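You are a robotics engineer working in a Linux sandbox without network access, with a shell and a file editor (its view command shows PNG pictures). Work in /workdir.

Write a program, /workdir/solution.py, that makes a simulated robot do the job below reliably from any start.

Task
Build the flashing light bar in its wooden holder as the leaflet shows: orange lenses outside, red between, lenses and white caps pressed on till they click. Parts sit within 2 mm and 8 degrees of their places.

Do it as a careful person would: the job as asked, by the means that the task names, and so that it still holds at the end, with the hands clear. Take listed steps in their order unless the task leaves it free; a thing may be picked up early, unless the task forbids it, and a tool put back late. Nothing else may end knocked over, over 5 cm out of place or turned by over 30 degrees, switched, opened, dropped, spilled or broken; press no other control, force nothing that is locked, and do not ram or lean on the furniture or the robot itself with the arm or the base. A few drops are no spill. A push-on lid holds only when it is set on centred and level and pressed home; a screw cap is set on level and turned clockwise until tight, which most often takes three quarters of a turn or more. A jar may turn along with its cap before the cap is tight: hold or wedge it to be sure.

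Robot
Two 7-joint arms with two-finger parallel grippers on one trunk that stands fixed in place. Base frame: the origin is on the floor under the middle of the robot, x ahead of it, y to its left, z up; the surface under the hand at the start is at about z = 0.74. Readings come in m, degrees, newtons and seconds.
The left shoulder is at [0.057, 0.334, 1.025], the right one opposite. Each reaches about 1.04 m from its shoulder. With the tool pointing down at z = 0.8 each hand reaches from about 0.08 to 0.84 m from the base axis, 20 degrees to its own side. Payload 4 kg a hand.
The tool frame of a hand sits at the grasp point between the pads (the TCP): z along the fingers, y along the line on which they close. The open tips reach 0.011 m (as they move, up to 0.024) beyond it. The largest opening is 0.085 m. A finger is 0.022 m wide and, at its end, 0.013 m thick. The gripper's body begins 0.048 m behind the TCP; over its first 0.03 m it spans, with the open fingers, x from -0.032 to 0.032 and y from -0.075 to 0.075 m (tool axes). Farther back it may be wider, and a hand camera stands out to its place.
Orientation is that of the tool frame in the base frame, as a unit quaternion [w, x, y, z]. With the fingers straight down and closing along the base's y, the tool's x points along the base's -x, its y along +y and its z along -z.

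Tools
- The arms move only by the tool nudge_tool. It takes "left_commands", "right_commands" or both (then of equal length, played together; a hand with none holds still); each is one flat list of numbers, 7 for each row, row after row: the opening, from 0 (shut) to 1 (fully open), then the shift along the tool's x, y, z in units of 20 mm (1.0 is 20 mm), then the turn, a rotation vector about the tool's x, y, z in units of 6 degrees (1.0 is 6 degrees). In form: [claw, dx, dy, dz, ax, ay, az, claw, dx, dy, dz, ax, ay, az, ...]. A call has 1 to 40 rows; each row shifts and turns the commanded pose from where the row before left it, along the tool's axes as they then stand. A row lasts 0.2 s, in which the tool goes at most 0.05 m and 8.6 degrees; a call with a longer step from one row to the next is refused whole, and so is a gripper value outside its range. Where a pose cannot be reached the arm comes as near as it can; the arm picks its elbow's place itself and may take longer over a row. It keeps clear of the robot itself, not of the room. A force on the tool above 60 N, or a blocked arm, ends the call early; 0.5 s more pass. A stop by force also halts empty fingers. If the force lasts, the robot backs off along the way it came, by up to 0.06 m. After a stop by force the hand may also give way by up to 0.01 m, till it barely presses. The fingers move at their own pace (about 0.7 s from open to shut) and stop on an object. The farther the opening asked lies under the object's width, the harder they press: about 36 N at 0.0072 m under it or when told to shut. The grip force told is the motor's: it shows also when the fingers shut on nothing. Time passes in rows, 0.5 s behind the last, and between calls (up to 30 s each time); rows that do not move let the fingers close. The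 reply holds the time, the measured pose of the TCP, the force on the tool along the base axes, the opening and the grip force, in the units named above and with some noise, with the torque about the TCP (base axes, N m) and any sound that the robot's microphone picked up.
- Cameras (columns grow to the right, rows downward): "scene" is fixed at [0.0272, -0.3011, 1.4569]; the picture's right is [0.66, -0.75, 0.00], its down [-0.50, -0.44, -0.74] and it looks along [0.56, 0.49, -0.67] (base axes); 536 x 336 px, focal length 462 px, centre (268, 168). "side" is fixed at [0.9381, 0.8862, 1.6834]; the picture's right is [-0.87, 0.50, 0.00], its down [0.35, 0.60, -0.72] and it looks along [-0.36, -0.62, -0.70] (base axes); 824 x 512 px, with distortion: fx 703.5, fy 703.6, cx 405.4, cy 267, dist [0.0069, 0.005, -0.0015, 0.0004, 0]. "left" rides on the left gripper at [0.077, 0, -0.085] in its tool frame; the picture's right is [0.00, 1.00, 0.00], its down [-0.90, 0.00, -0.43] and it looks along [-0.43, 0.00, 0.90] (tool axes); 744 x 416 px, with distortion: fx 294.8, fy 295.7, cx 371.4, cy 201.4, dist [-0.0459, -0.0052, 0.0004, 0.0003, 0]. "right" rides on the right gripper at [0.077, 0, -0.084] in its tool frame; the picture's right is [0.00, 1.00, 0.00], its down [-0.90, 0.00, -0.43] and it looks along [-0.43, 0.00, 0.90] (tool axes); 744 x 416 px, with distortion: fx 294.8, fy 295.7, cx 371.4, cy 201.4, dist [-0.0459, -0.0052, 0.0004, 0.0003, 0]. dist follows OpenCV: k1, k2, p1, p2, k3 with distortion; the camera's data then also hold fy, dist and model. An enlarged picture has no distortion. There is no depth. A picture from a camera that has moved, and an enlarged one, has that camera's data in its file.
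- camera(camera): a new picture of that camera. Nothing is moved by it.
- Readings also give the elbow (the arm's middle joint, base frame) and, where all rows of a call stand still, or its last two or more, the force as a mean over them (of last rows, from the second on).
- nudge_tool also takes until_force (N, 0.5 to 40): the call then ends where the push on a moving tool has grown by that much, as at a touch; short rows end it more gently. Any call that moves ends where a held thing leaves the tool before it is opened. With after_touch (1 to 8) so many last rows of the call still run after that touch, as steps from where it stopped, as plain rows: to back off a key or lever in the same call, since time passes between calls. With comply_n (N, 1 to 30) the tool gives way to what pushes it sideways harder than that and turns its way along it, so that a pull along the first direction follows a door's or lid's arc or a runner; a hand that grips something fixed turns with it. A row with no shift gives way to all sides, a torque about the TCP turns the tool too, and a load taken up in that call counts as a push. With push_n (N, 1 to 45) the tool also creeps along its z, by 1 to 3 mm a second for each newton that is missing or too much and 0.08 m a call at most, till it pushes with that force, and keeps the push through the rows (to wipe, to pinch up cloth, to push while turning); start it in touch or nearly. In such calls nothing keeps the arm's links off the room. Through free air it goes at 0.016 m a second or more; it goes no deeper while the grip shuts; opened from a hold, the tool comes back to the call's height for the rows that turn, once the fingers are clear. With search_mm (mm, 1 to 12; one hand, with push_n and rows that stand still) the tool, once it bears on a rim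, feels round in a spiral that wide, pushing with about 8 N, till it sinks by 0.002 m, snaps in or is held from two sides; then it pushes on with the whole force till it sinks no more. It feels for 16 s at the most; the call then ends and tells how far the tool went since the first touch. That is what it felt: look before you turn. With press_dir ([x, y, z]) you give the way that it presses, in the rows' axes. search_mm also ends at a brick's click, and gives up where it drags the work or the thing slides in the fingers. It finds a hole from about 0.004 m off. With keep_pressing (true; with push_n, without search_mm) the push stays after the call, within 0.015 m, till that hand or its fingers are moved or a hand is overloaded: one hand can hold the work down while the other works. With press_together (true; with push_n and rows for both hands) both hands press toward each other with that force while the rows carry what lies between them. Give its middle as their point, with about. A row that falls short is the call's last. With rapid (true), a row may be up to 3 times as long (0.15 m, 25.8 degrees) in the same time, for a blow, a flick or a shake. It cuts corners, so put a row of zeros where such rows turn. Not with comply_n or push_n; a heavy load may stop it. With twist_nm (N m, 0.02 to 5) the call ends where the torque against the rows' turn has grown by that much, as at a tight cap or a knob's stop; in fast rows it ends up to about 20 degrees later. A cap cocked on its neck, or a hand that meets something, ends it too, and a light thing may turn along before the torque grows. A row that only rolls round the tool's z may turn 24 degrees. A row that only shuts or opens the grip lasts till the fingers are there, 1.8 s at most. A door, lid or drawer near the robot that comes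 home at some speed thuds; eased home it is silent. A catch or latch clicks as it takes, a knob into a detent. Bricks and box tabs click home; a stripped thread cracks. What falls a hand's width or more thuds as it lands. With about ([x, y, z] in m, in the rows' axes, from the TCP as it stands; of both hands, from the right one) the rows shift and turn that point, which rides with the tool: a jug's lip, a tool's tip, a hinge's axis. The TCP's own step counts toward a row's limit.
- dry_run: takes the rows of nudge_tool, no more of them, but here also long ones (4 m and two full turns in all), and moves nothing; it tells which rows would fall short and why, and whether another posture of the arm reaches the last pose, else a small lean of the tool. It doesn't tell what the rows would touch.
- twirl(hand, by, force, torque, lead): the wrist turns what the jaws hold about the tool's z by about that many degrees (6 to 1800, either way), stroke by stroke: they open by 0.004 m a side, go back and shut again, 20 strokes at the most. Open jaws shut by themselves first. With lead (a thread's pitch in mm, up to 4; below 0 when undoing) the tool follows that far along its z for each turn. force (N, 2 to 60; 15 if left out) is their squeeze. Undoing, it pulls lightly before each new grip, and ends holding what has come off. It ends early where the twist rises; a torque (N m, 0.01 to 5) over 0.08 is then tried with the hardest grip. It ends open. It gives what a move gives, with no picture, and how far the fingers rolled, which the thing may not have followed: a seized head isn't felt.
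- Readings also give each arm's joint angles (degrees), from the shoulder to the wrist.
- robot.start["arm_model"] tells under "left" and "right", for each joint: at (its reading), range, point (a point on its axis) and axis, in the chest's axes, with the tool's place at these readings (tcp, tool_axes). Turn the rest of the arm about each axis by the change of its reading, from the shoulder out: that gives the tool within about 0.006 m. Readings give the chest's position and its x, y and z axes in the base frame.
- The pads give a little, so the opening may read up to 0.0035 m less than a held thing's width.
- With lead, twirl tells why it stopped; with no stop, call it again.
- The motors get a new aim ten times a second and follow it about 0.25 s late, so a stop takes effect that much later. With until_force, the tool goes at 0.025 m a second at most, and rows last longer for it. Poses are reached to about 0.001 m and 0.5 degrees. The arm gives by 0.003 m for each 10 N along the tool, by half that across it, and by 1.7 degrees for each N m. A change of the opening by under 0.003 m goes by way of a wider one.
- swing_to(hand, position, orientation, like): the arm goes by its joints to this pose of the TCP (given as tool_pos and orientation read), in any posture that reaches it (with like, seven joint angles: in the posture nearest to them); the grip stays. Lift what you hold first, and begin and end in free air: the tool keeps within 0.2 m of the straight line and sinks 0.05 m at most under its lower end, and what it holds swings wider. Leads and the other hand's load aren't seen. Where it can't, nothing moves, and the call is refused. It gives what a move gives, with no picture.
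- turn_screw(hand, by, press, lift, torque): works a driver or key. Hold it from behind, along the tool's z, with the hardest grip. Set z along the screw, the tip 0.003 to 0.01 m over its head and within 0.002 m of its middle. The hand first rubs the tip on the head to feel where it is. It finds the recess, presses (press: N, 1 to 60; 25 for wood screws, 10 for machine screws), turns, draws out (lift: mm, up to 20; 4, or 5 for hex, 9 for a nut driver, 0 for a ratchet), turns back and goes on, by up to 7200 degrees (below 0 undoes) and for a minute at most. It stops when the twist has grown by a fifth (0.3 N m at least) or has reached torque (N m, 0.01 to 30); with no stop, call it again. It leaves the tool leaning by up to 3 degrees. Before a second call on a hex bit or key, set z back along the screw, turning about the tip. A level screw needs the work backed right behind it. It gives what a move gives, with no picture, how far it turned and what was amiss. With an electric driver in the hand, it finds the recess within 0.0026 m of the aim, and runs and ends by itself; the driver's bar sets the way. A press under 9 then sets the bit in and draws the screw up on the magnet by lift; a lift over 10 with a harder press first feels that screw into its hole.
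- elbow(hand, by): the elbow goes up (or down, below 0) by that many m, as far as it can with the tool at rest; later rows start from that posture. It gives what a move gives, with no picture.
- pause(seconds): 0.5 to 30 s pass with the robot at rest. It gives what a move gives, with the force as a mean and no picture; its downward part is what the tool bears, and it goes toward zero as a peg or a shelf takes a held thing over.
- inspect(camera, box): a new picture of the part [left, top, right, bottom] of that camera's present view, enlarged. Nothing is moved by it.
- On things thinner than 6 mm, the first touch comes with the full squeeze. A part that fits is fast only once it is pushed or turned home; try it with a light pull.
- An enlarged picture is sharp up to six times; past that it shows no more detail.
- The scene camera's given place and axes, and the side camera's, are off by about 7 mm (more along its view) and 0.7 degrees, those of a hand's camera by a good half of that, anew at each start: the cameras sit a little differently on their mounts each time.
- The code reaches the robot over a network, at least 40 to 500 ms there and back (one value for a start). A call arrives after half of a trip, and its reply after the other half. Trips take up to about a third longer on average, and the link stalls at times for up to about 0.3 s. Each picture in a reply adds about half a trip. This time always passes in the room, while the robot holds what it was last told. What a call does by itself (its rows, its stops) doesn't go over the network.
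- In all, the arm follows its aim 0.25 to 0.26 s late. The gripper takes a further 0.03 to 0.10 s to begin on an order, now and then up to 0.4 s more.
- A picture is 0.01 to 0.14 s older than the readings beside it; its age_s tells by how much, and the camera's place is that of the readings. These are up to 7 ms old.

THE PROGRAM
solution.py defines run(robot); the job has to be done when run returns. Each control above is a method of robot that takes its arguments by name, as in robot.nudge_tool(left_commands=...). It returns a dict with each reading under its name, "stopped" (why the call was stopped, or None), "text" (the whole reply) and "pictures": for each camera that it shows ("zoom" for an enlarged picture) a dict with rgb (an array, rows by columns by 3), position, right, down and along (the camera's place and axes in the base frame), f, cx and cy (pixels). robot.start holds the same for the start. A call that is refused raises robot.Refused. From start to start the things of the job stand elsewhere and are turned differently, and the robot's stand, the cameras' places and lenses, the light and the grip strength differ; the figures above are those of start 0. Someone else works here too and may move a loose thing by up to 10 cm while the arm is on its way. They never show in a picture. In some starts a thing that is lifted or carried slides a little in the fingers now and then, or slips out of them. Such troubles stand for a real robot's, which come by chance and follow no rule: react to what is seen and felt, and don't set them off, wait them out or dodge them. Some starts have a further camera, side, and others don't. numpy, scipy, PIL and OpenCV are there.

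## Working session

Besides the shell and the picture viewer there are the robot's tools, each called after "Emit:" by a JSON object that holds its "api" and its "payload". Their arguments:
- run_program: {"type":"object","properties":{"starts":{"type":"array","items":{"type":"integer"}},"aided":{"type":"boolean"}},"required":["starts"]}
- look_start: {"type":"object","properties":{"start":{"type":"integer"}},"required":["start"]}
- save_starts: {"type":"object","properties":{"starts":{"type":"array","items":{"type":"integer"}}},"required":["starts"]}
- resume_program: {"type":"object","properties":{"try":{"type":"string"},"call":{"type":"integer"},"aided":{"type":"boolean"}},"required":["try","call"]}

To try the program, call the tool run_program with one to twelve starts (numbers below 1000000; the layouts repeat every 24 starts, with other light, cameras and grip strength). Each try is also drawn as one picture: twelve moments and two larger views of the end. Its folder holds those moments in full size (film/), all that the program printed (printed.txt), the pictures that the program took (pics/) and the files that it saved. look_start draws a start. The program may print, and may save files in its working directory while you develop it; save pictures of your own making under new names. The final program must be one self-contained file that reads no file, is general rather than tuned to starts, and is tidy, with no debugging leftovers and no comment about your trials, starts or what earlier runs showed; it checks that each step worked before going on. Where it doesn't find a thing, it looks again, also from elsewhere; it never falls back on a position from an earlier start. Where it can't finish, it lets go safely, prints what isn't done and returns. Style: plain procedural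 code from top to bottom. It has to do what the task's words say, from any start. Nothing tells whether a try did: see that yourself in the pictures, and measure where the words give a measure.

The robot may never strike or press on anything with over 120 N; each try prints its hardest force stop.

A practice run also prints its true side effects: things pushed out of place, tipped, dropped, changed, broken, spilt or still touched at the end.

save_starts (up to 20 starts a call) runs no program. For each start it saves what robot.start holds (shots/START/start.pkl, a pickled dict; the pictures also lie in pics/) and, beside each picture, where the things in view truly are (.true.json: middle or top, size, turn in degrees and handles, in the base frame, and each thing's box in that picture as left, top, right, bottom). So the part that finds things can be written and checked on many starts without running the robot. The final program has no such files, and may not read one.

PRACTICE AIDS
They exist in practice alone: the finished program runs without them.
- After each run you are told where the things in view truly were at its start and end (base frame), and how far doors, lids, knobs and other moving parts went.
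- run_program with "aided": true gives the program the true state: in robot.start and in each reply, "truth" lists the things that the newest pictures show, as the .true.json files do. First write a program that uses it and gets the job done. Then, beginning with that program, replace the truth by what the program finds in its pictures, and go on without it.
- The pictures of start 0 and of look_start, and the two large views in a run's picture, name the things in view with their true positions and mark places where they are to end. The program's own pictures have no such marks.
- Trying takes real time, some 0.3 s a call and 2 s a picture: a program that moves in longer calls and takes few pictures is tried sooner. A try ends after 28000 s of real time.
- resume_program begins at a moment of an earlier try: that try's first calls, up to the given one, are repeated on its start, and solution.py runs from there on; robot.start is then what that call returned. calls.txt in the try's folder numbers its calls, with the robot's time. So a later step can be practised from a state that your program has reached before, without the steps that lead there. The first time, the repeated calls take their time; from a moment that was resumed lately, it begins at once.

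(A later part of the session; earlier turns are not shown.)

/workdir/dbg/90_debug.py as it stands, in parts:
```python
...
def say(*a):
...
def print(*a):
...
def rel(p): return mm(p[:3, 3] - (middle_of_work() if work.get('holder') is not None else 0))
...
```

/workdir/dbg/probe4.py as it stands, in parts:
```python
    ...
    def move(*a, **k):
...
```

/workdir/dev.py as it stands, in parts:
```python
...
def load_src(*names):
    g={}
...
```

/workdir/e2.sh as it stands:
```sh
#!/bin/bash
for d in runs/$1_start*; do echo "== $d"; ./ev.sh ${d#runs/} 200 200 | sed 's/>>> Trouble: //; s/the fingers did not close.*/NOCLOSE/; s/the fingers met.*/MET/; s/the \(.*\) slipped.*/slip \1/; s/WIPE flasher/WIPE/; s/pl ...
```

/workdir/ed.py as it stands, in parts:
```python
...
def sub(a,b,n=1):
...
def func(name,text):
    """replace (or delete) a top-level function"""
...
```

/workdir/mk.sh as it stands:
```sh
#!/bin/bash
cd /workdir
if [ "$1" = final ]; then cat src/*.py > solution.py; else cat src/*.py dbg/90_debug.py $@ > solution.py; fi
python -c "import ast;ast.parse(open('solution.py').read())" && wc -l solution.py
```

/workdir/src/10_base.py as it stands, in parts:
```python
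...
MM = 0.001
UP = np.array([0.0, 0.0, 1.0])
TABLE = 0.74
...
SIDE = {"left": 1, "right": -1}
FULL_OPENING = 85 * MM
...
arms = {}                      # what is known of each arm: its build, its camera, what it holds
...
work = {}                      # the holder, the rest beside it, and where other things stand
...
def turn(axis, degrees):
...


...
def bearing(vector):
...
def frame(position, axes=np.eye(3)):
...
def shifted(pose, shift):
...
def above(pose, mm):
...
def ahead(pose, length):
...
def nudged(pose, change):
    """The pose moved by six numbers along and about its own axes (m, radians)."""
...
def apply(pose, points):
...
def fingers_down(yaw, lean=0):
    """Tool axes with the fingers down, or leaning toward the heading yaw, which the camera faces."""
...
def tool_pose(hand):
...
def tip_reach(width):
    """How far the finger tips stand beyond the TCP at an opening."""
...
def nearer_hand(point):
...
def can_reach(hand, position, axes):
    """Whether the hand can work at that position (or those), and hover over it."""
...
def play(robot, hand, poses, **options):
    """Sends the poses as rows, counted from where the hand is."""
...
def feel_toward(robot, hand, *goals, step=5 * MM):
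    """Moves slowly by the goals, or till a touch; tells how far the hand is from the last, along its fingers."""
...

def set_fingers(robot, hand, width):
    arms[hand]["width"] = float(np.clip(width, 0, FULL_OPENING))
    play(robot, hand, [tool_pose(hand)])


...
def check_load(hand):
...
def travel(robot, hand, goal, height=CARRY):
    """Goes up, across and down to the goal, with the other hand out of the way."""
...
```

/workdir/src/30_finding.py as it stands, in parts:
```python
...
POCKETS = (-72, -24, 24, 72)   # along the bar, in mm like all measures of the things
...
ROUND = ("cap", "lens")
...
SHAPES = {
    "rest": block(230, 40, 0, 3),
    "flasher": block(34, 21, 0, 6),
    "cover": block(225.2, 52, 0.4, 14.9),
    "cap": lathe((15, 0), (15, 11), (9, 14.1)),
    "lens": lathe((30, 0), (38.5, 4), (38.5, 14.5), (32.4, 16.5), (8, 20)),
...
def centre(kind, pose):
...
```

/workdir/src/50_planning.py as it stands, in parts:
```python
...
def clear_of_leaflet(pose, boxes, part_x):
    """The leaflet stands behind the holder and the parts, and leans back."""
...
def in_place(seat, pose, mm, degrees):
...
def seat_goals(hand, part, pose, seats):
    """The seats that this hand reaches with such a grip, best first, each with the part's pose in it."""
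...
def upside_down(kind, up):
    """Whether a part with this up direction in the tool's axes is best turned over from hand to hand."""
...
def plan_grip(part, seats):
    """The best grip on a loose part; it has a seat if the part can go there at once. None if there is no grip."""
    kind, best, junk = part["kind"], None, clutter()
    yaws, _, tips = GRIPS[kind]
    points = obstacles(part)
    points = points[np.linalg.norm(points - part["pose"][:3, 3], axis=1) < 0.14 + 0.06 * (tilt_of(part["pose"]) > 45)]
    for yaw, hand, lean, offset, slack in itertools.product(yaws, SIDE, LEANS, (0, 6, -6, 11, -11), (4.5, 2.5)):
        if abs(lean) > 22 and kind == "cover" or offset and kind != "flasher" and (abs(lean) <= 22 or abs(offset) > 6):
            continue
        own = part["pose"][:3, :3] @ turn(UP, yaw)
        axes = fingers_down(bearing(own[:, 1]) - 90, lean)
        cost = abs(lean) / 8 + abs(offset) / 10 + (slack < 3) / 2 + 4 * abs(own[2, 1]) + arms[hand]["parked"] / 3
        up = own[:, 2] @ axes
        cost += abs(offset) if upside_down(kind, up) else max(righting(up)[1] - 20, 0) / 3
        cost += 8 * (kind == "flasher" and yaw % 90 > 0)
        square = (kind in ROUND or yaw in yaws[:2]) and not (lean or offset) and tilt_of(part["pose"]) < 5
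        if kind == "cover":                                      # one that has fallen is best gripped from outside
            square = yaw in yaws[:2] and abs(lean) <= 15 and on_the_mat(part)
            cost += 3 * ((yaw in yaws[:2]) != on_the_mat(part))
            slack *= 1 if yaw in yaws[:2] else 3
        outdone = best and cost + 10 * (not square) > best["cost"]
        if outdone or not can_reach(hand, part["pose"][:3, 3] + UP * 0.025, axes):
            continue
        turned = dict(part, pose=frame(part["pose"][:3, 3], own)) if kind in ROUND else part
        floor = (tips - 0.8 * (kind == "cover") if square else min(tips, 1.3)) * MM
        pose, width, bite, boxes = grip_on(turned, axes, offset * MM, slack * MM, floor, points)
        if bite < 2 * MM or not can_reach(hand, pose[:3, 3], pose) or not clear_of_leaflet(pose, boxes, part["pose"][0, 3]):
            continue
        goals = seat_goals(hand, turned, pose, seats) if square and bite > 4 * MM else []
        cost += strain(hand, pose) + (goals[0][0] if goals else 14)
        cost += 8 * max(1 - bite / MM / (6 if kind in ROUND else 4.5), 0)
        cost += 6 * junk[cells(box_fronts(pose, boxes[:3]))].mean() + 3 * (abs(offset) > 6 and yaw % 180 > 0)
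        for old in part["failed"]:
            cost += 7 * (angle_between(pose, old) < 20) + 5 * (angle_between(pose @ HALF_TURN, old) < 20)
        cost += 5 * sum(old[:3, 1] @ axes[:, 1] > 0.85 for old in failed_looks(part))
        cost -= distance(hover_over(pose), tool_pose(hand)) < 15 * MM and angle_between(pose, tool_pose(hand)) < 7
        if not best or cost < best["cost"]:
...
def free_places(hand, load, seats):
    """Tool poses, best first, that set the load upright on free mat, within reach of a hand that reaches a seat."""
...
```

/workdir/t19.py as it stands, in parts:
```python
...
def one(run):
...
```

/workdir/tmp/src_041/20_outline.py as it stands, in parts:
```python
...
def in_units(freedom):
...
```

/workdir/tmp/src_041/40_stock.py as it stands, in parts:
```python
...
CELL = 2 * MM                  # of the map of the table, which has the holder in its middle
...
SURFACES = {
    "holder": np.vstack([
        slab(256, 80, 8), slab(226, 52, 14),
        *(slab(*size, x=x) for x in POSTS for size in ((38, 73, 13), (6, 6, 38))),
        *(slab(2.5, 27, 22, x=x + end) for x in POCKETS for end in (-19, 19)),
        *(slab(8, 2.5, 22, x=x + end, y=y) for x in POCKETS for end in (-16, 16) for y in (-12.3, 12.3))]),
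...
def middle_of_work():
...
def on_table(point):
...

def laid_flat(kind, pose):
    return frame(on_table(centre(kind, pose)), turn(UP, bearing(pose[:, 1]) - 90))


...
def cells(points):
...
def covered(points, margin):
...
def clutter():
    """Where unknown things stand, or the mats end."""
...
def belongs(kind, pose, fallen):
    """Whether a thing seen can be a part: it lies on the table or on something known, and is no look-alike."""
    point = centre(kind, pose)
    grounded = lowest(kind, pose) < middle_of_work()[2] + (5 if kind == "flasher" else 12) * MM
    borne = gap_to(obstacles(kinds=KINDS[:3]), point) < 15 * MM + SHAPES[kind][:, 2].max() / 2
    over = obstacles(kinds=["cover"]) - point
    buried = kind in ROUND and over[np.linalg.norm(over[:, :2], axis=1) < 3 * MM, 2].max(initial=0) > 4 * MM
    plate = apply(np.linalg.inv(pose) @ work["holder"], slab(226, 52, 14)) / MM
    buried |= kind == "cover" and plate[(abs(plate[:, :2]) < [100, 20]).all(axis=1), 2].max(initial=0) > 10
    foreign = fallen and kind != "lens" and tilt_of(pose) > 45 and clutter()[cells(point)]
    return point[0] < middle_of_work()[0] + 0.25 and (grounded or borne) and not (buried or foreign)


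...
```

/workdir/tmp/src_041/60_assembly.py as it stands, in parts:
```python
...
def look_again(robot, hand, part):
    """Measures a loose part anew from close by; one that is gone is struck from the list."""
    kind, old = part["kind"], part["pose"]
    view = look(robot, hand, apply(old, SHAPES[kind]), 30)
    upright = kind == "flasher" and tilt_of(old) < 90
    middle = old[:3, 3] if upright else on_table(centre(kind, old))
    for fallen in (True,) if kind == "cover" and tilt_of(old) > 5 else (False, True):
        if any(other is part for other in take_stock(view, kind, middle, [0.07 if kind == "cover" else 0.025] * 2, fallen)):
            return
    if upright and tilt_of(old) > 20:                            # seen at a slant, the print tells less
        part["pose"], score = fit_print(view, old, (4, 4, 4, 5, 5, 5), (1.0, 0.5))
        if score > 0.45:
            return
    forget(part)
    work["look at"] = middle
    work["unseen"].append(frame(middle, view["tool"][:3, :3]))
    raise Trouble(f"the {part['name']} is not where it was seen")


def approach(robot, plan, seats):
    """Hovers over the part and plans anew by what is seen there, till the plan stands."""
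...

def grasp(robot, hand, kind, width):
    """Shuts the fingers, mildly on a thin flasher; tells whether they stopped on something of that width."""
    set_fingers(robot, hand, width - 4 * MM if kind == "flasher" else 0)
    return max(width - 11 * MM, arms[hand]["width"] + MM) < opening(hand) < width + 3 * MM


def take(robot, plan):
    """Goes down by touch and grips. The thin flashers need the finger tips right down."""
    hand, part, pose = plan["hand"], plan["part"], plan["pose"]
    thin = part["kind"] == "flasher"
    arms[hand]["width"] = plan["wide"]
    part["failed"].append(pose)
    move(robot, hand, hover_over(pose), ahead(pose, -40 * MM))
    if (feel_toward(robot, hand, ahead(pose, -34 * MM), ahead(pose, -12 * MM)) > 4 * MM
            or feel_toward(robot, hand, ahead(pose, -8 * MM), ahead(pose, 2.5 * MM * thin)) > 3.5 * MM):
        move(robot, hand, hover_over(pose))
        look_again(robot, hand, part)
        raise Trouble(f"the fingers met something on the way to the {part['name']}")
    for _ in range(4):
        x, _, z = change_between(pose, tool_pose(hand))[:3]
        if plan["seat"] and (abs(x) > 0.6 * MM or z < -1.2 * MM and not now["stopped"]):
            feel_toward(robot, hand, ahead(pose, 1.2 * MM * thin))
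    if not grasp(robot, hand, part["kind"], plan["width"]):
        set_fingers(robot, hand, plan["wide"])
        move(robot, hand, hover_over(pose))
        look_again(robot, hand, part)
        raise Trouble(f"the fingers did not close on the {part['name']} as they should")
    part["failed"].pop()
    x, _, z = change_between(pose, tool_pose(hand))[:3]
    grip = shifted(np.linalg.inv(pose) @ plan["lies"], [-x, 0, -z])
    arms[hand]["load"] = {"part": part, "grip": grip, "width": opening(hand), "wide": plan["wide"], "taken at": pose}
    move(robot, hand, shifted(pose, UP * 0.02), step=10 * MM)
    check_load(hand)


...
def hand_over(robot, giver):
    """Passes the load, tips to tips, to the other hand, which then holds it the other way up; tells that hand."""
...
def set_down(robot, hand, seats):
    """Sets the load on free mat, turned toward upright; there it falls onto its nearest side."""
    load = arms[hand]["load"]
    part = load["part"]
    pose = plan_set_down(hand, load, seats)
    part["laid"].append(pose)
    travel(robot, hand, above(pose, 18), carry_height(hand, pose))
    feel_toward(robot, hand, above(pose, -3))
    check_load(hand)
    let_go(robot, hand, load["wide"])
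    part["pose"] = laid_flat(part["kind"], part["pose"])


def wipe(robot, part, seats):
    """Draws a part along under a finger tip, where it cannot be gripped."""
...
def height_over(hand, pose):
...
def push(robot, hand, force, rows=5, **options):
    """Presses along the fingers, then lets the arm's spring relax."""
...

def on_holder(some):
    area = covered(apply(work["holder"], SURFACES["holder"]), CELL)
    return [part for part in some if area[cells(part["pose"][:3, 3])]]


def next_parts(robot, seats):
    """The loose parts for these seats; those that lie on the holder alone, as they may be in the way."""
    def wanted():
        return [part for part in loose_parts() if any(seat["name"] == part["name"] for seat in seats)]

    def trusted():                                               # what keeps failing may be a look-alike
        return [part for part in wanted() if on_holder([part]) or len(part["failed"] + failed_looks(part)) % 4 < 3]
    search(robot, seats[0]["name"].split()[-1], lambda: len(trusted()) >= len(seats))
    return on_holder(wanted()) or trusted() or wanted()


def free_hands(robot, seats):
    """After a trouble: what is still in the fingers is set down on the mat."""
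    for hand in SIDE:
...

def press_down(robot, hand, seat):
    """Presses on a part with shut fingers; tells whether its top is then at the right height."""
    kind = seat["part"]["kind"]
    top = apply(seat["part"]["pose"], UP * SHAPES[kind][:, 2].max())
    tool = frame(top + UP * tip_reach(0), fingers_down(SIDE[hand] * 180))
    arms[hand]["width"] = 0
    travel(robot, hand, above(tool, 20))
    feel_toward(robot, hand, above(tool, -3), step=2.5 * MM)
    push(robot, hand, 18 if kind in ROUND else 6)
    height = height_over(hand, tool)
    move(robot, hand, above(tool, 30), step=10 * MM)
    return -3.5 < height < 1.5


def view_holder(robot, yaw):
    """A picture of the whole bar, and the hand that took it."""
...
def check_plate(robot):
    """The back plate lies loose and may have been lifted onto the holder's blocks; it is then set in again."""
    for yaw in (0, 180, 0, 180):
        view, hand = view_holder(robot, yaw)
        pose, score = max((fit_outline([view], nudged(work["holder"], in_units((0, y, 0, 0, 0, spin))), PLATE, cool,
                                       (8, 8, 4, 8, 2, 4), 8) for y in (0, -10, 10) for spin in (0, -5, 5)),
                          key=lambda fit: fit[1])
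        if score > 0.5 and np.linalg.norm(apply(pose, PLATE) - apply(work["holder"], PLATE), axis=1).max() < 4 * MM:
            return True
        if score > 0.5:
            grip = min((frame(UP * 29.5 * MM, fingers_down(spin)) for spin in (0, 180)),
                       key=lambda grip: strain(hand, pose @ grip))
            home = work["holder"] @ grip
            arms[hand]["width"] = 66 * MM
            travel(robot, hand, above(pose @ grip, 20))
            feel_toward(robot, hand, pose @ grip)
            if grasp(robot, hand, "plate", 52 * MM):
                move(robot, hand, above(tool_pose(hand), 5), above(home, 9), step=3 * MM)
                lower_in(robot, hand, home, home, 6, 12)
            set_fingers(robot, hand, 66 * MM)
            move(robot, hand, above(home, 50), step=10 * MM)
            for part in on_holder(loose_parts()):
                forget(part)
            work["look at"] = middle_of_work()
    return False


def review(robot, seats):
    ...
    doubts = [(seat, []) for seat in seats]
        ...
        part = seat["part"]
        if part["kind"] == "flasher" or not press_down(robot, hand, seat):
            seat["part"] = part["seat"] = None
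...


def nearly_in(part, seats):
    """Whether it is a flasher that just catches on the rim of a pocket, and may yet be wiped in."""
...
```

Emit:
{"api": "run_program", "payload": {"starts": [302,303], "aided": true}}

```text
start 302: the program ran to its end; ended at 504 s after 217 calls; force stops 0; side effects: none; picture: runs/054_start302/film.png
truly, at the start (base frame, m): flasher unit middle [0.557, -0.005, 0.743], turned 29.0 degrees; flasher unit middle [0.775, 0.228, 0.743], turned -8.0 degrees; flasher unit middle [0.713, 0.216, 0.743], turned -133.0 degrees; flasher unit middle [0.645, 0.276, 0.743], turned 127.0 degrees; black front cover middle [0.809, 0.031, 0.748], turned -91.0 degrees; white post cap middle [0.65, 0.219, 0.747], turned 40.0 degrees; white post cap middle [0.747, 0.169, 0.747], turned -146.0 degrees; orange lens middle [0.54, -0.14, 0.75], turned -101.0 degrees; red lens middle [0.568, -0.06, 0.75], turned -83.0 degrees; red lens middle [0.726, -0.2, 0.75], turned -73.0 degrees; orange lens middle [0.573, -0.21, 0.75], turned -98.0 degrees; red signal lamp middle [0.54, 0.36, 0.752], turned -89.0 degrees; teal round cell middle [0.6, 0.345, 0.751], turned -90.0 degrees; yellow t-shirt middle [0.629, -0.425, 0.778]; teal round cell middle [0.65, 0.345, 0.751], turned -90.0 degrees; green signal lamp middle [0.54, 0.41, 0.752], turned -85.0 degrees
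truly, at the end (base frame, m): flasher unit middle [0.676, -0.02, 0.757], turned -90.0 degrees; flasher unit middle [0.676, -0.068, 0.757], turned -90.0 degrees; flasher unit middle [0.676, 0.076, 0.757], turned -90.0 degrees; flasher unit middle [0.675, 0.029, 0.757], turned -91.0 degrees; black front cover middle [0.676, 0.004, 0.762], turned -90.0 degrees; white post cap middle [0.675, 0.021, 0.767], turned 133.0 degrees; white post cap middle [0.747, 0.169, 0.747], turned -146.0 degrees; orange lens middle [0.54, -0.14, 0.75], turned -101.0 degrees; red lens middle [0.568, -0.06, 0.75], turned -83.0 degrees; red lens middle [0.726, -0.2, 0.75], turned -73.0 degrees; orange lens middle [0.573, -0.21, 0.75], turned -98.0 degrees; grey back plate middle [0.676, 0.004, 0.763], turned -90.0 degrees; yellow t-shirt middle [0.629, -0.425, 0.778]; spacer sleeve middle [0.73, 0.308, 0.756], turned -90.0 degrees; leaflet middle [0.993, 0.06, 0.873], turned -98.0 degrees; black thumb nut middle [0.805, 0.302, 0.747], turned -90.0 degrees

--- 180 2.5 0 ([0.678, 0.029, 0.767], 0)
   touch 54.0 Fz 1.1 w 24.3/0;   shut 54.3 Fz 1.8 w 14.4/5;   lift 61.7 Fz -0.3 w 12.5/0;   cap ([0.679, 0.029, 0.767], 0)
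--- 180 2.5 8 ([0.679, 0.029, 0.767], 0)
   touch 53.9 Fz 0.4 w 24.2/0;   push 53.9 Fz 7.5 w 23.5/0;   shut 54.1 Fz 7.7 w 15.0/6;   lift 61.6 Fz 0.2 w 12.7/0;   cap ([0.676, 0.028, 0.767], 0)
--- 90 1.5 0 ([0.676, 0.028, 0.767], 0)
   touch 53.9 Fz 1.0 w 23.8/0;   shut 55.7 Fz 7.5 w 13.5/28;   lift 70.8 Fz 0.1 w 14.8/5;   cap ([0.676, 0.029, 0.784], 0)
--- 90 4 15 ([0.676, 0.029, 0.767], 0)
   touch 53.9 Fz 0.9 w 24.5/0;   push 53.8 Fz 15.3 w 25.0/3;   shut 53.9 Fz 15.3 w 14.6/14;   lift 60.5 Fz -0.2 w 14.6/14;   cap ([0.676, 0.03, 0.774], 0)
--- 180 15 15 ([0.676, 0.029, 0.767], 0)
   touch 53.7 Fz 0.6 w 23.9/0;   push 53.5 Fz 14.5 w 23.9/1;   shut 54.0 Fz 14.0 w 14.9/38;   lift 60.8 Fz -0.3 w 14.9/38;   cap ([0.674, 0.027, 0.774], 1)
--- 90 15 0 ([0.673, 0.02, 0.767], 0)
   touch 53.9 Fz 1.6 w 24.1/0;   shut 58.3 Fz 5.7 w 0.0/28;   lift 63.4 Fz -0.5 w 0.0/30;   cap ([0.675, 0.021, 0.767], 0)504 Traceback (most recent call last):
  File "solution.py", line 1668, in run
    _run(robot)
    ~~~~^^^^^^^
  File "solution.py", line 1582, in run
    built = build(robot, steps)
  File "solution.py", line 1561, in build
    elif tries_left > 2 and not advance(robot, empty):
                                ~~~~~~~^^^^^^^^^^^^^^
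  File "solution.py", line 1536, in advance
    fit_in(robot, hand, plan["seat"], plan["goal"])
    ~~~~~~^^^^^^^^^^^^^^^^^^^^^^^^^^^^^^^^^^^^^^^^^
  File "solution.py", line 1715, in fit_in
    raise RuntimeError('probe over')
RuntimeError: probe over

start 303: the program ran to its end; ended at 618 s after 278 calls; force stops 0; side effects: none; picture: runs/054_start303/film.png
truly, at the start (base frame, m): flasher unit middle [0.731, -0.039, 0.743], turned -78.0 degrees; flasher unit middle [0.473, -0.042, 0.743], turned -52.0 degrees; flasher unit middle [0.536, 0.155, 0.743], turned 170.0 degrees; flasher unit middle [0.505, 0.053, 0.753], turned -27.0 degrees; black front cover middle [0.754, -0.214, 0.748], turned -68.0 degrees; white post cap middle [0.736, 0.07, 0.747], turned -117.0 degrees; white post cap middle [0.665, 0.082, 0.747], turned -87.0 degrees; orange lens middle [0.489, -0.194, 0.75], turned -78.0 degrees; red lens middle [0.51, -0.122, 0.75], turned -172.0 degrees; red lens middle [0.606, -0.302, 0.75], turned -172.0 degrees; orange lens middle [0.495, -0.293, 0.75], turned -102.0 degrees; red signal lamp middle [0.49, 0.26, 0.752], turned -89.0 degrees; teal round cell middle [0.55, 0.245, 0.751], turned -90.0 degrees; green signal lamp middle [0.49, 0.31, 0.752], turned -85.0 degrees; teal round cell middle [0.6, 0.245, 0.751], turned -90.0 degrees; grey back plate middle [0.625, -0.095, 0.763], turned -90.0 degrees
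truly, at the end (base frame, m): flasher unit middle [0.624, -0.07, 0.757], turned -90.0 degrees; flasher unit middle [0.625, -0.023, 0.757], turned -90.0 degrees; flasher unit middle [0.625, -0.167, 0.757], turned -90.0 degrees; flasher unit middle [0.625, -0.119, 0.757], turned -90.0 degrees; black front cover middle [0.626, -0.096, 0.762], turned -90.0 degrees; white post cap middle [0.736, 0.07, 0.747], turned -117.0 degrees; white post cap middle [0.628, -0.076, 0.767], turned 7.0 degrees; orange lens middle [0.489, -0.194, 0.75], turned -78.0 degrees; red lens middle [0.51, -0.122, 0.75], turned -172.0 degrees; red lens middle [0.606, -0.302, 0.75], turned -172.0 degrees; orange lens middle [0.495, -0.293, 0.75], turned -102.0 degrees; grey back plate middle [0.625, -0.095, 0.763], turned -90.0 degrees; yellow t-shirt middle [0.579, -0.525, 0.778]; spacer sleeve middle [0.68, 0.208, 0.756], turned -90.0 degrees; black thumb nut middle [0.755, 0.202, 0.747], turned -90.0 degrees; leaflet middle [0.967, -0.112, 0.873], turned -100.0 degrees

--- 180 2.5 0 ([0.626, -0.07, 0.767], 0)
   touch 53.8 Fz 1.5 w 23.9/0;   shut 55.2 Fz 3.8 w 13.9/9;   lift 60.9 Fz 1.0 w 12.0/0;   cap ([0.627, -0.067, 0.767], 0)
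--- 180 2.5 8 ([0.627, -0.067, 0.767], 0)
   touch 53.7 Fz 0.6 w 23.5/0;   push 53.6 Fz 8.3 w 23.5/0;   shut 53.9 Fz 7.4 w 15.0/8;   lift 65.8 Fz -0.8 w 15.0/7;   cap ([0.625, -0.069, 0.779], 1)
--- 90 1.5 0 ([0.628, -0.075, 0.767], 0)
   touch 53.8 Fz -0.1 w 23.7/0;   shut 54.0 Fz 2.4 w 14.6/4;   lift 72.1 Fz 0.3 w 14.6/4;   cap ([0.628, -0.074, 0.785], 1)
--- 90 4 15 ([0.629, -0.077, 0.767], 0)
   touch 53.7 Fz 3.1 w 24.5/0;   push 53.5 Fz 14.0 w 24.8/1;   shut 54.0 Fz 16.1 w 14.6/17;   lift 58.0 Fz 0.1 w 13.7/1;   cap ([0.627, -0.076, 0.767], 0)
--- 180 15 15 ([0.625, -0.077, 0.767], 0)
   touch 53.9 Fz 2.4 w 23.7/0;   push 53.7 Fz 15.3 w 24.0/2;   shut 53.9 Fz 15.2 w 14.5/44;   lift 60.2 Fz -0.2 w 14.5/42;   cap ([0.624, -0.073, 0.773], 1)
--- 90 15 0 ([0.627, -0.077, 0.767], 0)
   touch 54.0 Fz 0.8 w 23.9/0;   shut 58.2 Fz 6.5 w 0.1/32;   lift 60.1 Fz -0.3 w 0.1/35;   cap ([0.628, -0.076, 0.767], 0)618 Traceback (most recent call last):
  File "solution.py", line 1668, in run
    _run(robot)
    ~~~~^^^^^^^
  File "solution.py", line 1582, in run
    built = build(robot, steps)
  File "solution.py", line 1561, in build
    elif tries_left > 2 and not advance(robot, empty):
                                ~~~~~~~^^^^^^^^^^^^^^
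  File "solution.py", line 1536, in advance
    fit_in(robot, hand, plan["seat"], plan["goal"])
    ~~~~~~^^^^^^^^^^^^^^^^^^^^^^^^^^^^^^^^^^^^^^^^^
  File "solution.py", line 1715, in fit_in
    raise RuntimeError('probe over')
RuntimeError: probe over
```

```bash
cd /workdir && mkdir -p tmp/src_052 && cp src/*.py tmp/src_052/ && python - <<'E'
from ed import *
# a cap in a hole
sub('''def set_fingers(robot, hand, width):
    arms[hand]["width"] = float(np.clip(width, 0, FULL_OPENING))
    play(robot, hand, [tool_pose(hand)])
''','''def set_fingers(robot, hand, width, **options):
    arms[hand]["width"] = float(np.clip(width, 0, FULL_OPENING))
    play(robot, hand, [tool_pose(hand)] * (5 if options else 1), **options)
''')
sub('''def laid_flat(kind, pose):
    return frame(on_table(centre(kind, pose)), turn(UP, bearing(pose[:, 1]) - 90))
''','''def on_holder(some):
    area = covered(apply(work["holder"], SURFACES["holder"]), CELL)
    return [part for part in some if area[cells(part["pose"][:3, 3])]]


def sunken(part):
    """Whether it is a cap in one of the cover's holes, from which only its top stands out."""
    x, y, z = apply(np.linalg.inv(work["holder"]), centre(part["kind"], part["pose"])) / MM
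    return part["kind"] == "cap" and np.hypot(np.subtract(POCKETS, x), y).min() < 13 and z < 32


def levelled(kind, pose):
    return frame(centre(kind, pose) - centre(kind, np.eye(4)), turn(UP, bearing(pose[:, 1]) - 90))


def laid_flat(kind, pose):
    return frame(on_table(centre(kind, pose)), levelled(kind, pose)[:3, :3])
''')
sub('''def on_holder(some):
    area = covered(apply(work["holder"], SURFACES["holder"]), CELL)
    return [part for part in some if area[cells(part["pose"][:3, 3])]]


def next_parts''','def next_parts')
sub('2].max(initial=0) > 4 * MM','2].max(initial=0) > 8 * MM')
sub('''    kind, best, junk = part["kind"], None, clutter()
''','''    kind, best, junk = part["kind"], None, clutter()
    least_bite = -2 * MM if sunken(part) else 2 * MM
''')
sub('''        if bite < 2 * MM or not can_reach(hand, pose[:3, 3], pose) or not clear_of_leaflet(pose, boxes, part["pose"][0, 3]):
            continue
''','''        if bite < least_bite or not (can_reach(hand, pose[:3, 3], pose) and clear_of_leaflet(pose, boxes, part["pose"][0, 3])):
            continue
''')
sub('''def grasp(robot, hand, kind, width):''','''def grasp(robot, hand, kind, width, **options):''')
sub('''width - 4 * MM if kind == "flasher" else 0)''','''width - 4 * MM if kind == "flasher" else 0, **options)''')
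sub('''    if not grasp(robot, hand, part["kind"], plan["width"]):
''','''    pressing = {"push_n": 15} if sunken(part) else {}            # or the fingers ride up the cap's taper
    if pressing:
        feel_toward(robot, hand, ahead(pose, 4 * MM))
        set_fingers(robot, hand, plan["wide"], **pressing)
    if not grasp(robot, hand, part["kind"], plan["width"], **pressing):
''')
# the cover
sub('''    part["pose"] = laid_flat(part["kind"], part["pose"])


def wipe''','''    if not on_holder([part]):
        part["pose"] = laid_flat(part["kind"], part["pose"])


def wipe''')
func('press_down','''
def press_down(robot, kind, pose):
    """Presses with shut fingers on a part that should have this pose; tells whether its top is at the right height."""
    hand = nearer_hand(middle_of_work())
    tool = frame(apply(pose, UP * (SHAPES[kind][:, 2].max() + tip_reach(0))), fingers_down(SIDE[hand] * 180))
    arms[hand]["width"] = 0
    travel(robot, hand, above(tool, 30))
    feel_toward(robot, hand, above(tool, -3), step=2.5 * MM)
    push(robot, hand, 18 if kind in ROUND else 6)
    height = height_over(hand, tool)
    move(robot, hand, above(tool, 30), step=10 * MM)
    return -3.5 < height < 1.5
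''')
sub('''            view, hand = view_holder(robot, yaw)
            doubts''','''            view, _ = view_holder(robot, yaw)
            doubts''')
sub('not press_down(robot, hand, seat):','not press_down(robot, part["kind"], part["pose"]):')
func('advance','''
def lies_in(robot, seat, part):
    """Whether a flasher or the cover has fallen or been wiped into this seat; the cover's height is told by touch."""
    if part["kind"] == "cover":
        return in_place(seat, part["pose"], 8, 20) and press_down(robot, "cover", work["holder"] @ seat["place"])
    on_plate = abs(part["pose"][2, 3] - TABLE - 14 * MM) < 4 * MM
    return part["kind"] == "flasher" and on_plate and in_place(seat, part["pose"], 2.7, 4)


def straight_to_seat(plan, seats):
    """A cover that was taken off the holder goes into its seat as it is held, if the mat has no room for it."""
    hand, part, load = plan["hand"], plan["part"], arms[plan["hand"]]["load"]
    if part["kind"] == "cover" and on_holder([part]) and next(free_places(hand, load, seats), None) is None:
        level = dict(part, pose=levelled("cover", plan["lies"]))
        for _, seat, goal in seat_goals(hand, level, plan["pose"], seats)[:1]:
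            load["grip"] = np.linalg.inv(plan["pose"]) @ level["pose"]
            plan.update(seat=seat, goal=goal)


def advance(robot, seats):
    """Takes the easiest next step toward filling one of these seats; tells whether there was one."""
    wanted = next_parts(robot, seats)
    for part, seat in itertools.product(wanted, seats):
        if lies_in(robot, seat, part):
            part.update(seat=seat, pose=work["holder"] @ seat["place"])
            seat["part"] = part
            return True
    plans = [plan for plan in (plan_grip(part, seats) for part in wanted if not nearly_in(part, seats)) if plan]
    if plans:
        plan = approach(robot, min(plans, key=lambda plan: plan["cost"]), seats)
        take(robot, plan)
        straight_to_seat(plan, seats)
        hand, grip = plan["hand"], arms[plan["hand"]]["load"]["grip"]
        if plan["seat"]:
            fit_in(robot, hand, plan["seat"], plan["goal"])
        elif upside_down(plan["part"]["kind"], grip[:3, 2]) and abs(centre(plan["part"]["kind"], grip)[0]) < 4 * MM:
            set_down(robot, hand_over(robot, hand), seats)
        else:
            set_down(robot, hand, seats)
    elif wanted:
        wipe(robot, wanted[0], seats)
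    return bool(wanted)
''')
E
cat > dbg/x13.py <<'E'

_fit13 = fit_in
DONE13 = []
rng = np.random.default_rng(int(time.time() * 1000) % 100000)
def fit_in(robot, hand, seat, goal):
    kind, load = seat['name'], arms[hand]['load']
    if kind not in ('cap', 'cover') or DONE13.count(kind) >= (2 if kind == 'cap' else 1):
        return _fit13(robot, hand, seat, goal)
    DONE13.append(kind)
    if kind == 'cap':
        spot = apply(work['holder'], np.array([-SIDE[hand] * rng.choice([24, 72]) + rng.uniform(-6, 6), rng.uniform(-5, 5), 0]) * MM)
        lean = 0 if len(DONE13) == 2 else 45
        pose = frame(spot + UP * (57 if not lean else 62) * MM, fingers_down(SIDE[hand] * (180 if not lean else 0), lean))
        pose = shifted(pose, np.append((spot - centre('cap', pose @ load['grip']))[:2], 0))
    else:
        pose = above(nudged(goal, in_units((rng.uniform(-8, 8), rng.uniform(-6, 6), 0, 0, 0, rng.uniform(-4, 4)))), 28) @ np.linalg.inv(load['grip'])
    travel(robot, hand, above(pose, 15)); feel_toward(robot, hand, pose)
    w = arms[hand]['width']
    set_fingers(robot, hand, load['width'] + .010); say('DROP', kind, rel(tool_pose(hand)))
    move(robot, hand, above(pose, 40)); set_fingers(robot, hand, w)
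    check_load(hand)
_survey13 = survey
SURVEYS = []
def survey(*a, **k):
    SURVEYS.append(1)
    if len(SURVEYS) > 30: raise RuntimeError('too many surveys')
    return _survey13(*a, **k)
TRIES = 36
E
./mk.sh dbg/x13.py; awk 'length>124' src/*.py; nproc
```

```text
1737 solution.py
        if bite < least_bite or not (can_reach(hand, pose[:3, 3], pose) and clear_of_leaflet(pose, boxes, part["pose"][0, 3])):
2
```

```bash
cd /workdir && python - <<'E'
from ed import *
sub('''        if bite < least_bite or not (can_reach(hand, pose[:3, 3], pose) and clear_of_leaflet(pose, boxes, part["pose"][0, 3])):
            continue
''','''        reached = can_reach(hand, pose[:3, 3], pose) and clear_of_leaflet(pose, boxes, part["pose"][0, 3])
        if bite < least_bite or not reached:
            continue
''')
E
./mk.sh dbg/x13.py; awk 'length>124' src/*.py
python - <<'E'
from dev import *
g=load_src(); W=pickle.load(open('runs/052_start302/work.pkl','rb')); g['work'].update(W)
MM=.001; fr=g['frame']
st=pickle.load(open(sorted(glob.glob('shots/*/start.pkl'))[0],'rb'))
class R: start=st
g['set_up_arms'](R)
seat={'name':'cover','place':fr([0,0,.014]),'part':None}
cov={'kind':'cover','name':'cover','pose':W['holder']@seat['place'],'seat':seat,'failed':[],'laid':[]}
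g['parts'].append(cov); g['work']['unseen']=[]
seats=[{'name':'cap','place':fr([x*MM,0,.03]),'part':None} for x in (-104,104)]
for z,ax in ((19,np.eye(3)),(21,g['turn']([1,0,0],20)),(27.5,g['turn']([1,0,0],90)),(34,g['turn']([1,0,0],180))):
    p={'kind':'cap','name':'cap','pose':W['holder']@fr([-.024,.004,z*MM],ax),'failed':[],'laid':[]}
    g['parts'].append(p); t=time.time(); pl=g['plan_grip'](p,seats); g['parts'].pop()
    print(z,g['sunken'](p),g['belongs']('cap',p['pose'],True),pl and (pl['hand'],round(pl['cost'],1),round(180-g['tilt_of'](pl['pose'])),pl['pose'][2,3],pl['width'],pl['seat']),round(time.time()-t,1))
print(g['levelled']('cover',cov['pose'])[:3,3],cov['pose'][:3,3])
E
```

```text
1738 solution.py
19 True True ('left', np.float64(24.8), 0, np.float64(0.7944646708544072), np.float64(0.014999999999999902), None) 2.8
21 True True ('left', np.float64(21.3), 0, np.float64(0.7944646708544072), np.float64(0.015), None) 3.1
27.5 True True ('left', np.float64(29.9), 29, np.float64(0.7969711664154698), np.float64(0.015000000000000003), None) 3.7
34 True True ('left', np.float64(55.6), 38, np.float64(0.7961678713584078), np.float64(0.015000000000000003), None) 3.4
[0.675 0.005 0.754] [0.675 0.005 0.754]
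```

```bash
cd /workdir && python - <<'E'
from ed import *
sub('''    kind, best, junk = part["kind"], None, clutter()
    least_bite = -2 * MM if sunken(part) else 2 * MM
''','''    kind, best, junk, in_hole = part["kind"], None, clutter(), sunken(part)
''')
sub('''        cost += 8 * (kind == "flasher" and yaw % 90 > 0)
''','''        cost += 8 * (kind == "flasher" and yaw % 90 > 0) + abs(lean) * in_hole
''')
sub('if bite < least_bite or not reached:','if bite < (-2 if in_hole else 2) * MM or not reached:')
E
./mk.sh dbg/x13.py; awk 'length>124' src/*.py
```

```text
1737 solution.py
```

Emit:
{"api": "run_program", "payload": {"starts": [302,307,303], "aided": true}}

```text
start 302: the program ran to its end; ended at 1143 s after 421 calls; force stops 0; side effects: none; picture: runs/055_start302/film.png
truly, at the start (base frame, m): flasher unit middle [0.557, -0.005, 0.743], turned 29.0 degrees; flasher unit middle [0.775, 0.228, 0.743], turned -8.0 degrees; flasher unit middle [0.713, 0.216, 0.743], turned -133.0 degrees; flasher unit middle [0.645, 0.276, 0.743], turned 127.0 degrees; black front cover middle [0.809, 0.031, 0.748], turned -91.0 degrees; white post cap middle [0.65, 0.219, 0.747], turned 40.0 degrees; white post cap middle [0.747, 0.169, 0.747], turned -146.0 degrees; orange lens middle [0.54, -0.14, 0.75], turned -101.0 degrees; red lens middle [0.568, -0.06, 0.75], turned -83.0 degrees; red lens middle [0.726, -0.2, 0.75], turned -73.0 degrees; orange lens middle [0.573, -0.21, 0.75], turned -98.0 degrees; red signal lamp middle [0.54, 0.36, 0.752], turned -89.0 degrees; teal round cell middle [0.6, 0.345, 0.751], turned -90.0 degrees; yellow t-shirt middle [0.629, -0.425, 0.778]; teal round cell middle [0.65, 0.345, 0.751],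 turned -90.0 degrees; green signal lamp middle [0.54, 0.41, 0.752], turned -85.0 degrees
truly, at the end (base frame, m): flasher unit middle [0.675, -0.02, 0.757], turned -90.0 degrees; flasher unit middle [0.675, -0.068, 0.757], turned -90.0 degrees; flasher unit middle [0.675, 0.076, 0.757], turned -90.0 degrees; flasher unit middle [0.673, 0.021, 0.76], turned -91.0 degrees; black front cover middle [0.674, 0.005, 0.764], turned -90.0 degrees; white post cap middle [0.678, 0.038, 0.764], turned 157.0 degrees; white post cap middle [0.747, 0.169, 0.747], turned -146.0 degrees; orange lens middle [0.54, -0.14, 0.75], turned -101.0 degrees; red lens middle [0.568, -0.06, 0.75], turned -83.0 degrees; red lens middle [0.726, -0.2, 0.75], turned -73.0 degrees; orange lens middle [0.573, -0.21, 0.75], turned -98.0 degrees; grey back plate middle [0.675, 0.004, 0.763], turned -90.0 degrees; yellow t-shirt middle [0.629, -0.425, 0.778]; spacer sleeve middle [0.73, 0.308, 0.756], turned -90.0 degrees; teal round cell middle [0.65, 0.345, 0.751], turned -90.0 degrees; teal round cell middle [0.6, 0.345, 0.751], turned -90.0 degrees
1138 Not done: cap, cap, orange lens, red lens, red lens, orange lens
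1143 verdict [('flasher', -24), ('cover', 0), ('cap', -104), ('cap', 104), ('orange lens', -72), ('red lens', -24), ('red lens', 24), ('orange lens', 72)]

start 307: the program ran to its end; ended at 1032 s after 455 calls; force stops 0; side effects: none; picture: runs/055_start307/film.png
truly, at the start (base frame, m): flasher unit middle [0.615, 0.037, 0.743], turned -91.0 degrees; flasher unit middle [0.636, 0.161, 0.743], turned -145.0 degrees; flasher unit middle [0.53, -0.056, 0.743], turned -82.0 degrees; flasher unit middle [0.749, -0.145, 0.743], turned 70.0 degrees; black front cover middle [0.83, -0.068, 0.748], turned -102.0 degrees; white post cap middle [0.757, 0.031, 0.747], turned -105.0 degrees; white post cap middle [0.691, 0.143, 0.747], turned -69.0 degrees; orange lens middle [0.588, -0.19, 0.75], turned -79.0 degrees; red lens middle [0.564, -0.118, 0.75], turned 66.0 degrees; red lens middle [0.691, -0.274, 0.75], turned 6.0 degrees; orange lens middle [0.597, -0.282, 0.75], turned -84.0 degrees; red signal lamp middle [0.54, 0.26, 0.752], turned -89.0 degrees; green signal lamp middle [0.54, 0.31, 0.752], turned -85.0 degrees; teal round cell middle [0.6, 0.245, 0.751], turned -90.0 degrees; blue relay middle [0.547, 0.362, 0.758], turned -95.0 degrees; teal round cell middle [0.65, 0.245, 0.751], turned -90.0 degrees
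truly, at the end (base frame, m): flasher unit middle [0.675, -0.12, 0.757], turned -90.0 degrees; flasher unit middle [0.675, -0.167, 0.757], turned -90.0 degrees; flasher unit middle [0.675, -0.072, 0.757], turned -90.0 degrees; flasher unit middle [0.674, -0.023, 0.757], turned -90.0 degrees; black front cover middle [0.674, -0.094, 0.762], turned -90.0 degrees; white post cap middle [0.675, 0.008, 0.777], turned -103.0 degrees; white post cap middle [0.675, -0.198, 0.777], turned -167.0 degrees; orange lens middle [0.541, -0.284, 0.75], turned -73.0 degrees; red lens middle [0.674, -0.118, 0.774], turned 78.0 degrees; red lens middle [0.691, -0.274, 0.75], turned 6.0 degrees; orange lens middle [0.674, -0.166, 0.774], turned -82.0 degrees; grey back plate middle [0.675, -0.095, 0.763], turned -90.0 degrees; blue relay middle [0.547, 0.362, 0.758], turned -95.0 degrees; yellow fuse carrier middle [0.547, 0.41, 0.752], turned -86.0 degrees; brown probe block middle [0.547, 0.455, 0.752], turned -92.0 degrees; green signal lamp middle [0.54, 0.31, 0.752], turned -85.0 degrees
1032 Traceback (most recent call last):
  File "solution.py", line 1702, in run
    _run(robot)
    ~~~~^^^^^^^
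  File "solution.py", line 1616, in run
    built = build(robot, steps)
  File "solution.py", line 1595, in build
    elif tries_left > 2 and not advance(robot, empty):
                                ~~~~~~~^^^^^^^^^^^^^^
  File "solution.py", line 1557, in advance
    wanted = next_parts(robot, seats)
  File "solution.py", line 1447, in next_parts
    search(robot, seats[0]["name"].split()[-1], lambda: len(trusted()) >= len(seats))
    ~~~~~~^^^^^^^^^^^^^^^^^^^^^^^^^^^^^^^^^^^^^^^^^^^^^^^^^^^^^^^^^^^^^^^^^^^^^^^^^^^
  File "solution.py", line 961, in search
    view = survey(robot, "left" if spot[1] > 0 else "right", on_table(spot), yaw)
  File "solution.py", line 1735, in survey
    if len(SURVEYS) > 30: raise RuntimeError('too many surveys')
                          ^^^^^^^^^^^^^^^^^^^^^^^^^^^^^^^^^^^^^^
RuntimeError: too many surveys

start 303: the program ran to its end; ended at 1040 s after 400 calls; force stops 0; side effects: none; picture: runs/055_start303/film.png
truly, at the start (base frame, m): flasher unit middle [0.731, -0.039, 0.743], turned -78.0 degrees; flasher unit middle [0.473, -0.042, 0.743], turned -52.0 degrees; flasher unit middle [0.536, 0.155, 0.743], turned 170.0 degrees; flasher unit middle [0.505, 0.053, 0.753], turned -27.0 degrees; black front cover middle [0.754, -0.214, 0.748], turned -68.0 degrees; white post cap middle [0.736, 0.07, 0.747], turned -117.0 degrees; white post cap middle [0.665, 0.082, 0.747], turned -87.0 degrees; orange lens middle [0.489, -0.194, 0.75], turned -78.0 degrees; red lens middle [0.51, -0.122, 0.75], turned -172.0 degrees; red lens middle [0.606, -0.302, 0.75], turned -172.0 degrees; orange lens middle [0.495, -0.293, 0.75], turned -102.0 degrees; red signal lamp middle [0.49, 0.26, 0.752], turned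 -89.0 degrees; teal round cell middle [0.55, 0.245, 0.751], turned -90.0 degrees; green signal lamp middle [0.49, 0.31, 0.752], turned -85.0 degrees; teal round cell middle [0.6, 0.245, 0.751], turned -90.0 degrees; grey back plate middle [0.625, -0.095, 0.763], turned -90.0 degrees
truly, at the end (base frame, m): flasher unit middle [0.625, -0.118, 0.757], turned -90.0 degrees; flasher unit middle [0.629, -0.027, 0.759], turned -73.0 degrees; flasher unit middle [0.626, -0.071, 0.757], turned -90.0 degrees; flasher unit middle [0.626, -0.167, 0.757], turned -90.0 degrees; black front cover middle [0.626, -0.094, 0.762], turned -90.0 degrees; white post cap middle [0.716, 0.082, 0.747], turned -117.0 degrees; white post cap middle [0.626, -0.198, 0.777], turned -20.0 degrees; orange lens middle [0.489, -0.194, 0.75], turned -78.0 degrees; red lens middle [0.51, -0.122, 0.75], turned -172.0 degrees; red lens middle [0.606, -0.302, 0.75], turned -172.0 degrees; orange lens middle [0.495, -0.293, 0.75], turned -102.0 degrees; grey back plate middle [0.626, -0.095, 0.763], turned -90.0 degrees; blue relay middle [0.497, 0.362, 0.758], turned -95.0 degrees; yellow fuse carrier middle [0.497, 0.41, 0.752], turned -86.0 degrees; brown probe block middle [0.497, 0.455, 0.752], turned -92.0 degrees; green signal lamp middle [0.49, 0.31, 0.752], turned -85.0 degrees
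1036 Not done: cap, orange lens, red lens, red lens, orange lens
1040 verdict [('flasher', -72), ('cap', -104), ('orange lens', -72), ('red lens', -24), ('red lens', 24), ('orange lens', 72)]
```

```bash
cd /workdir; for s in 302 307 303; do echo "== $s"; grep "DROP\|>>>\|WIPE\|  plate \|pressed\|took w\|FIT c\|fitted" runs/055_start$s/log.txt | awk '/DROP/{f=1} f' | sed 's/^ *//; s/  */ /g; s/>>> Trouble: //; s/the fingers did not close.*/NOCLOSE/; s/the fingers met.*/MET/; s/the \(.*\) slipped.*/slip \1/; s/is not where it was seen/GONE/; s/ grip \[/ [/' | awk '{$1=int($1); print}' | tr '\n' ';' | cut -c1-2300; echo; done
```

```text
== 302
378 DROP cover [-1.6 4.5 74.3];381 slip cover;424 pressed False;440 took w 51.9 [0.0 0.1 28.5];440 FIT cover 0.0;450 fitted;480 took w 15.0 [-0.1 0.0 29.0];487 DROP cap [0.1 29.4 57.6];489 slip cap;555 slip cap;620 slip cap;655 slip cap;693 slip cap;732 the cap GONE;741 WIPE cap [6.2 32.9 17.1] left yaw 270 [7.1 -4.1 0.0];767 the cap GONE;789 there is no room to grip the cap;789 WIPE cap [2.2 31.8 15.8] left yaw -0 [-1.7 -7.9 0.0];834 NOCLOSE;858 NOCLOSE;885 the cap GONE;915 NOCLOSE;939 NOCLOSE;960 NOCLOSE;983 NOCLOSE;1003 NOCLOSE;1026 NOCLOSE;1032 the cap GONE;1089 NOCLOSE;1110 NOCLOSE;1130 NOCLOSE;1138 >>> Not done: cap, cap, orange lens, red lens, red lens, orange lens;1142 >>> verdict [('flasher', -24), ('cover', 0), ('cap', -104), ('cap', 104), ('orange lens', -72), ('red lens', -24), ('red lens', 24), ('orange lens', 72)];

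== 307
404 DROP cover [3.4 -6.5 73.2];406 slip cover;487 the cover GONE;530 the cover GONE;627 took w 17.5 [-4.5 -0.1 26.1];642 plate True;663 took w 17.6 [-0.3 -0.0 32.0];663 FIT cover 0.0;672 fitted;699 took w 14.7 [-0.3 0.0 29.0];705 DROP cap [-1.1 73.1 57.5];707 slip cap;753 slip cap;788 took w 14.9 [-1.2 -0.0 33.5];808 took w 14.7 [-0.4 -0.0 28.0];818 DROP cap [-15.4 -24.4 62.5];820 slip cap;849 WIPE cap [5.3 -25.0 16.7] right yaw -30 [8.8 -0.2 0.0];889 took w 14.7 [0.4 -0.0 33.7];909 took w 15.0 [0.1 -0.0 28.7];909 FIT cap 0.10400000000000001;919 fitted;934 took w 14.7 [-0.5 0.0 28.1];960 took w 14.8 [-0.3 0.0 28.7];960 FIT cap -0.10400000000000001;971 fitted;996 took w 38.4 [0.1 0.0 30.8];1006 fitted;1019 took w 38.6 [0.3 0.0 30.7];1028 fitted;1032 the orange lens GONE;1032 >>> Traceback (most recent call last):;

== 303
453 DROP cover [0.9 2.2 75.9];457 slip cover;484 NOCLOSE;504 took w 54.8 [0.4 -2.6 22.8];508 slip cover;534 took w 17.6 [-0.5 0.0 33.1];534 FIT cover 0.0;543 fitted;579 took w 14.8 [-0.2 0.0 27.6];585 DROP cap [2.2 75.3 57.3];589 slip cap;634 slip cap;672 NOCLOSE;697 took w 14.5 [1.8 -0.4 30.7];722 took w 14.8 [0.0 -0.0 29.8];730 DROP cap [-15.7 -20.7 63.1];732 slip cap;768 the cap GONE;804 slip cap;808 WIPE cap [7.7 -24.2 16.4] right yaw -45 [9.0 -0.6 0.0];850 slip cap;855 WIPE cap [10.3 -25.6 16.1] right yaw -0 [9.9 0.2 0.0];895 took w 14.9 [-0.4 -0.0 33.0];915 took w 14.7 [-0.2 -0.0 28.9];915 FIT cap 0.10400000000000001;918 slip cap;955 took w 14.9 [-6.3 0.0 25.8];984 took w 14.9 [-0.1 -0.0 27.8];984 FIT cap 0.10400000000000001;1001 fitted;1022 took w 15.0 [-1.4 0.0 26.9];1036 >>> Not done: cap, orange lens, red lens, red lens, orange lens;1039 >>> verdict [('flasher', -72), ('cap', -104), ('orange lens', -72), ('red lens', -24), ('red lens', 24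), ('orange lens', 72)];
```

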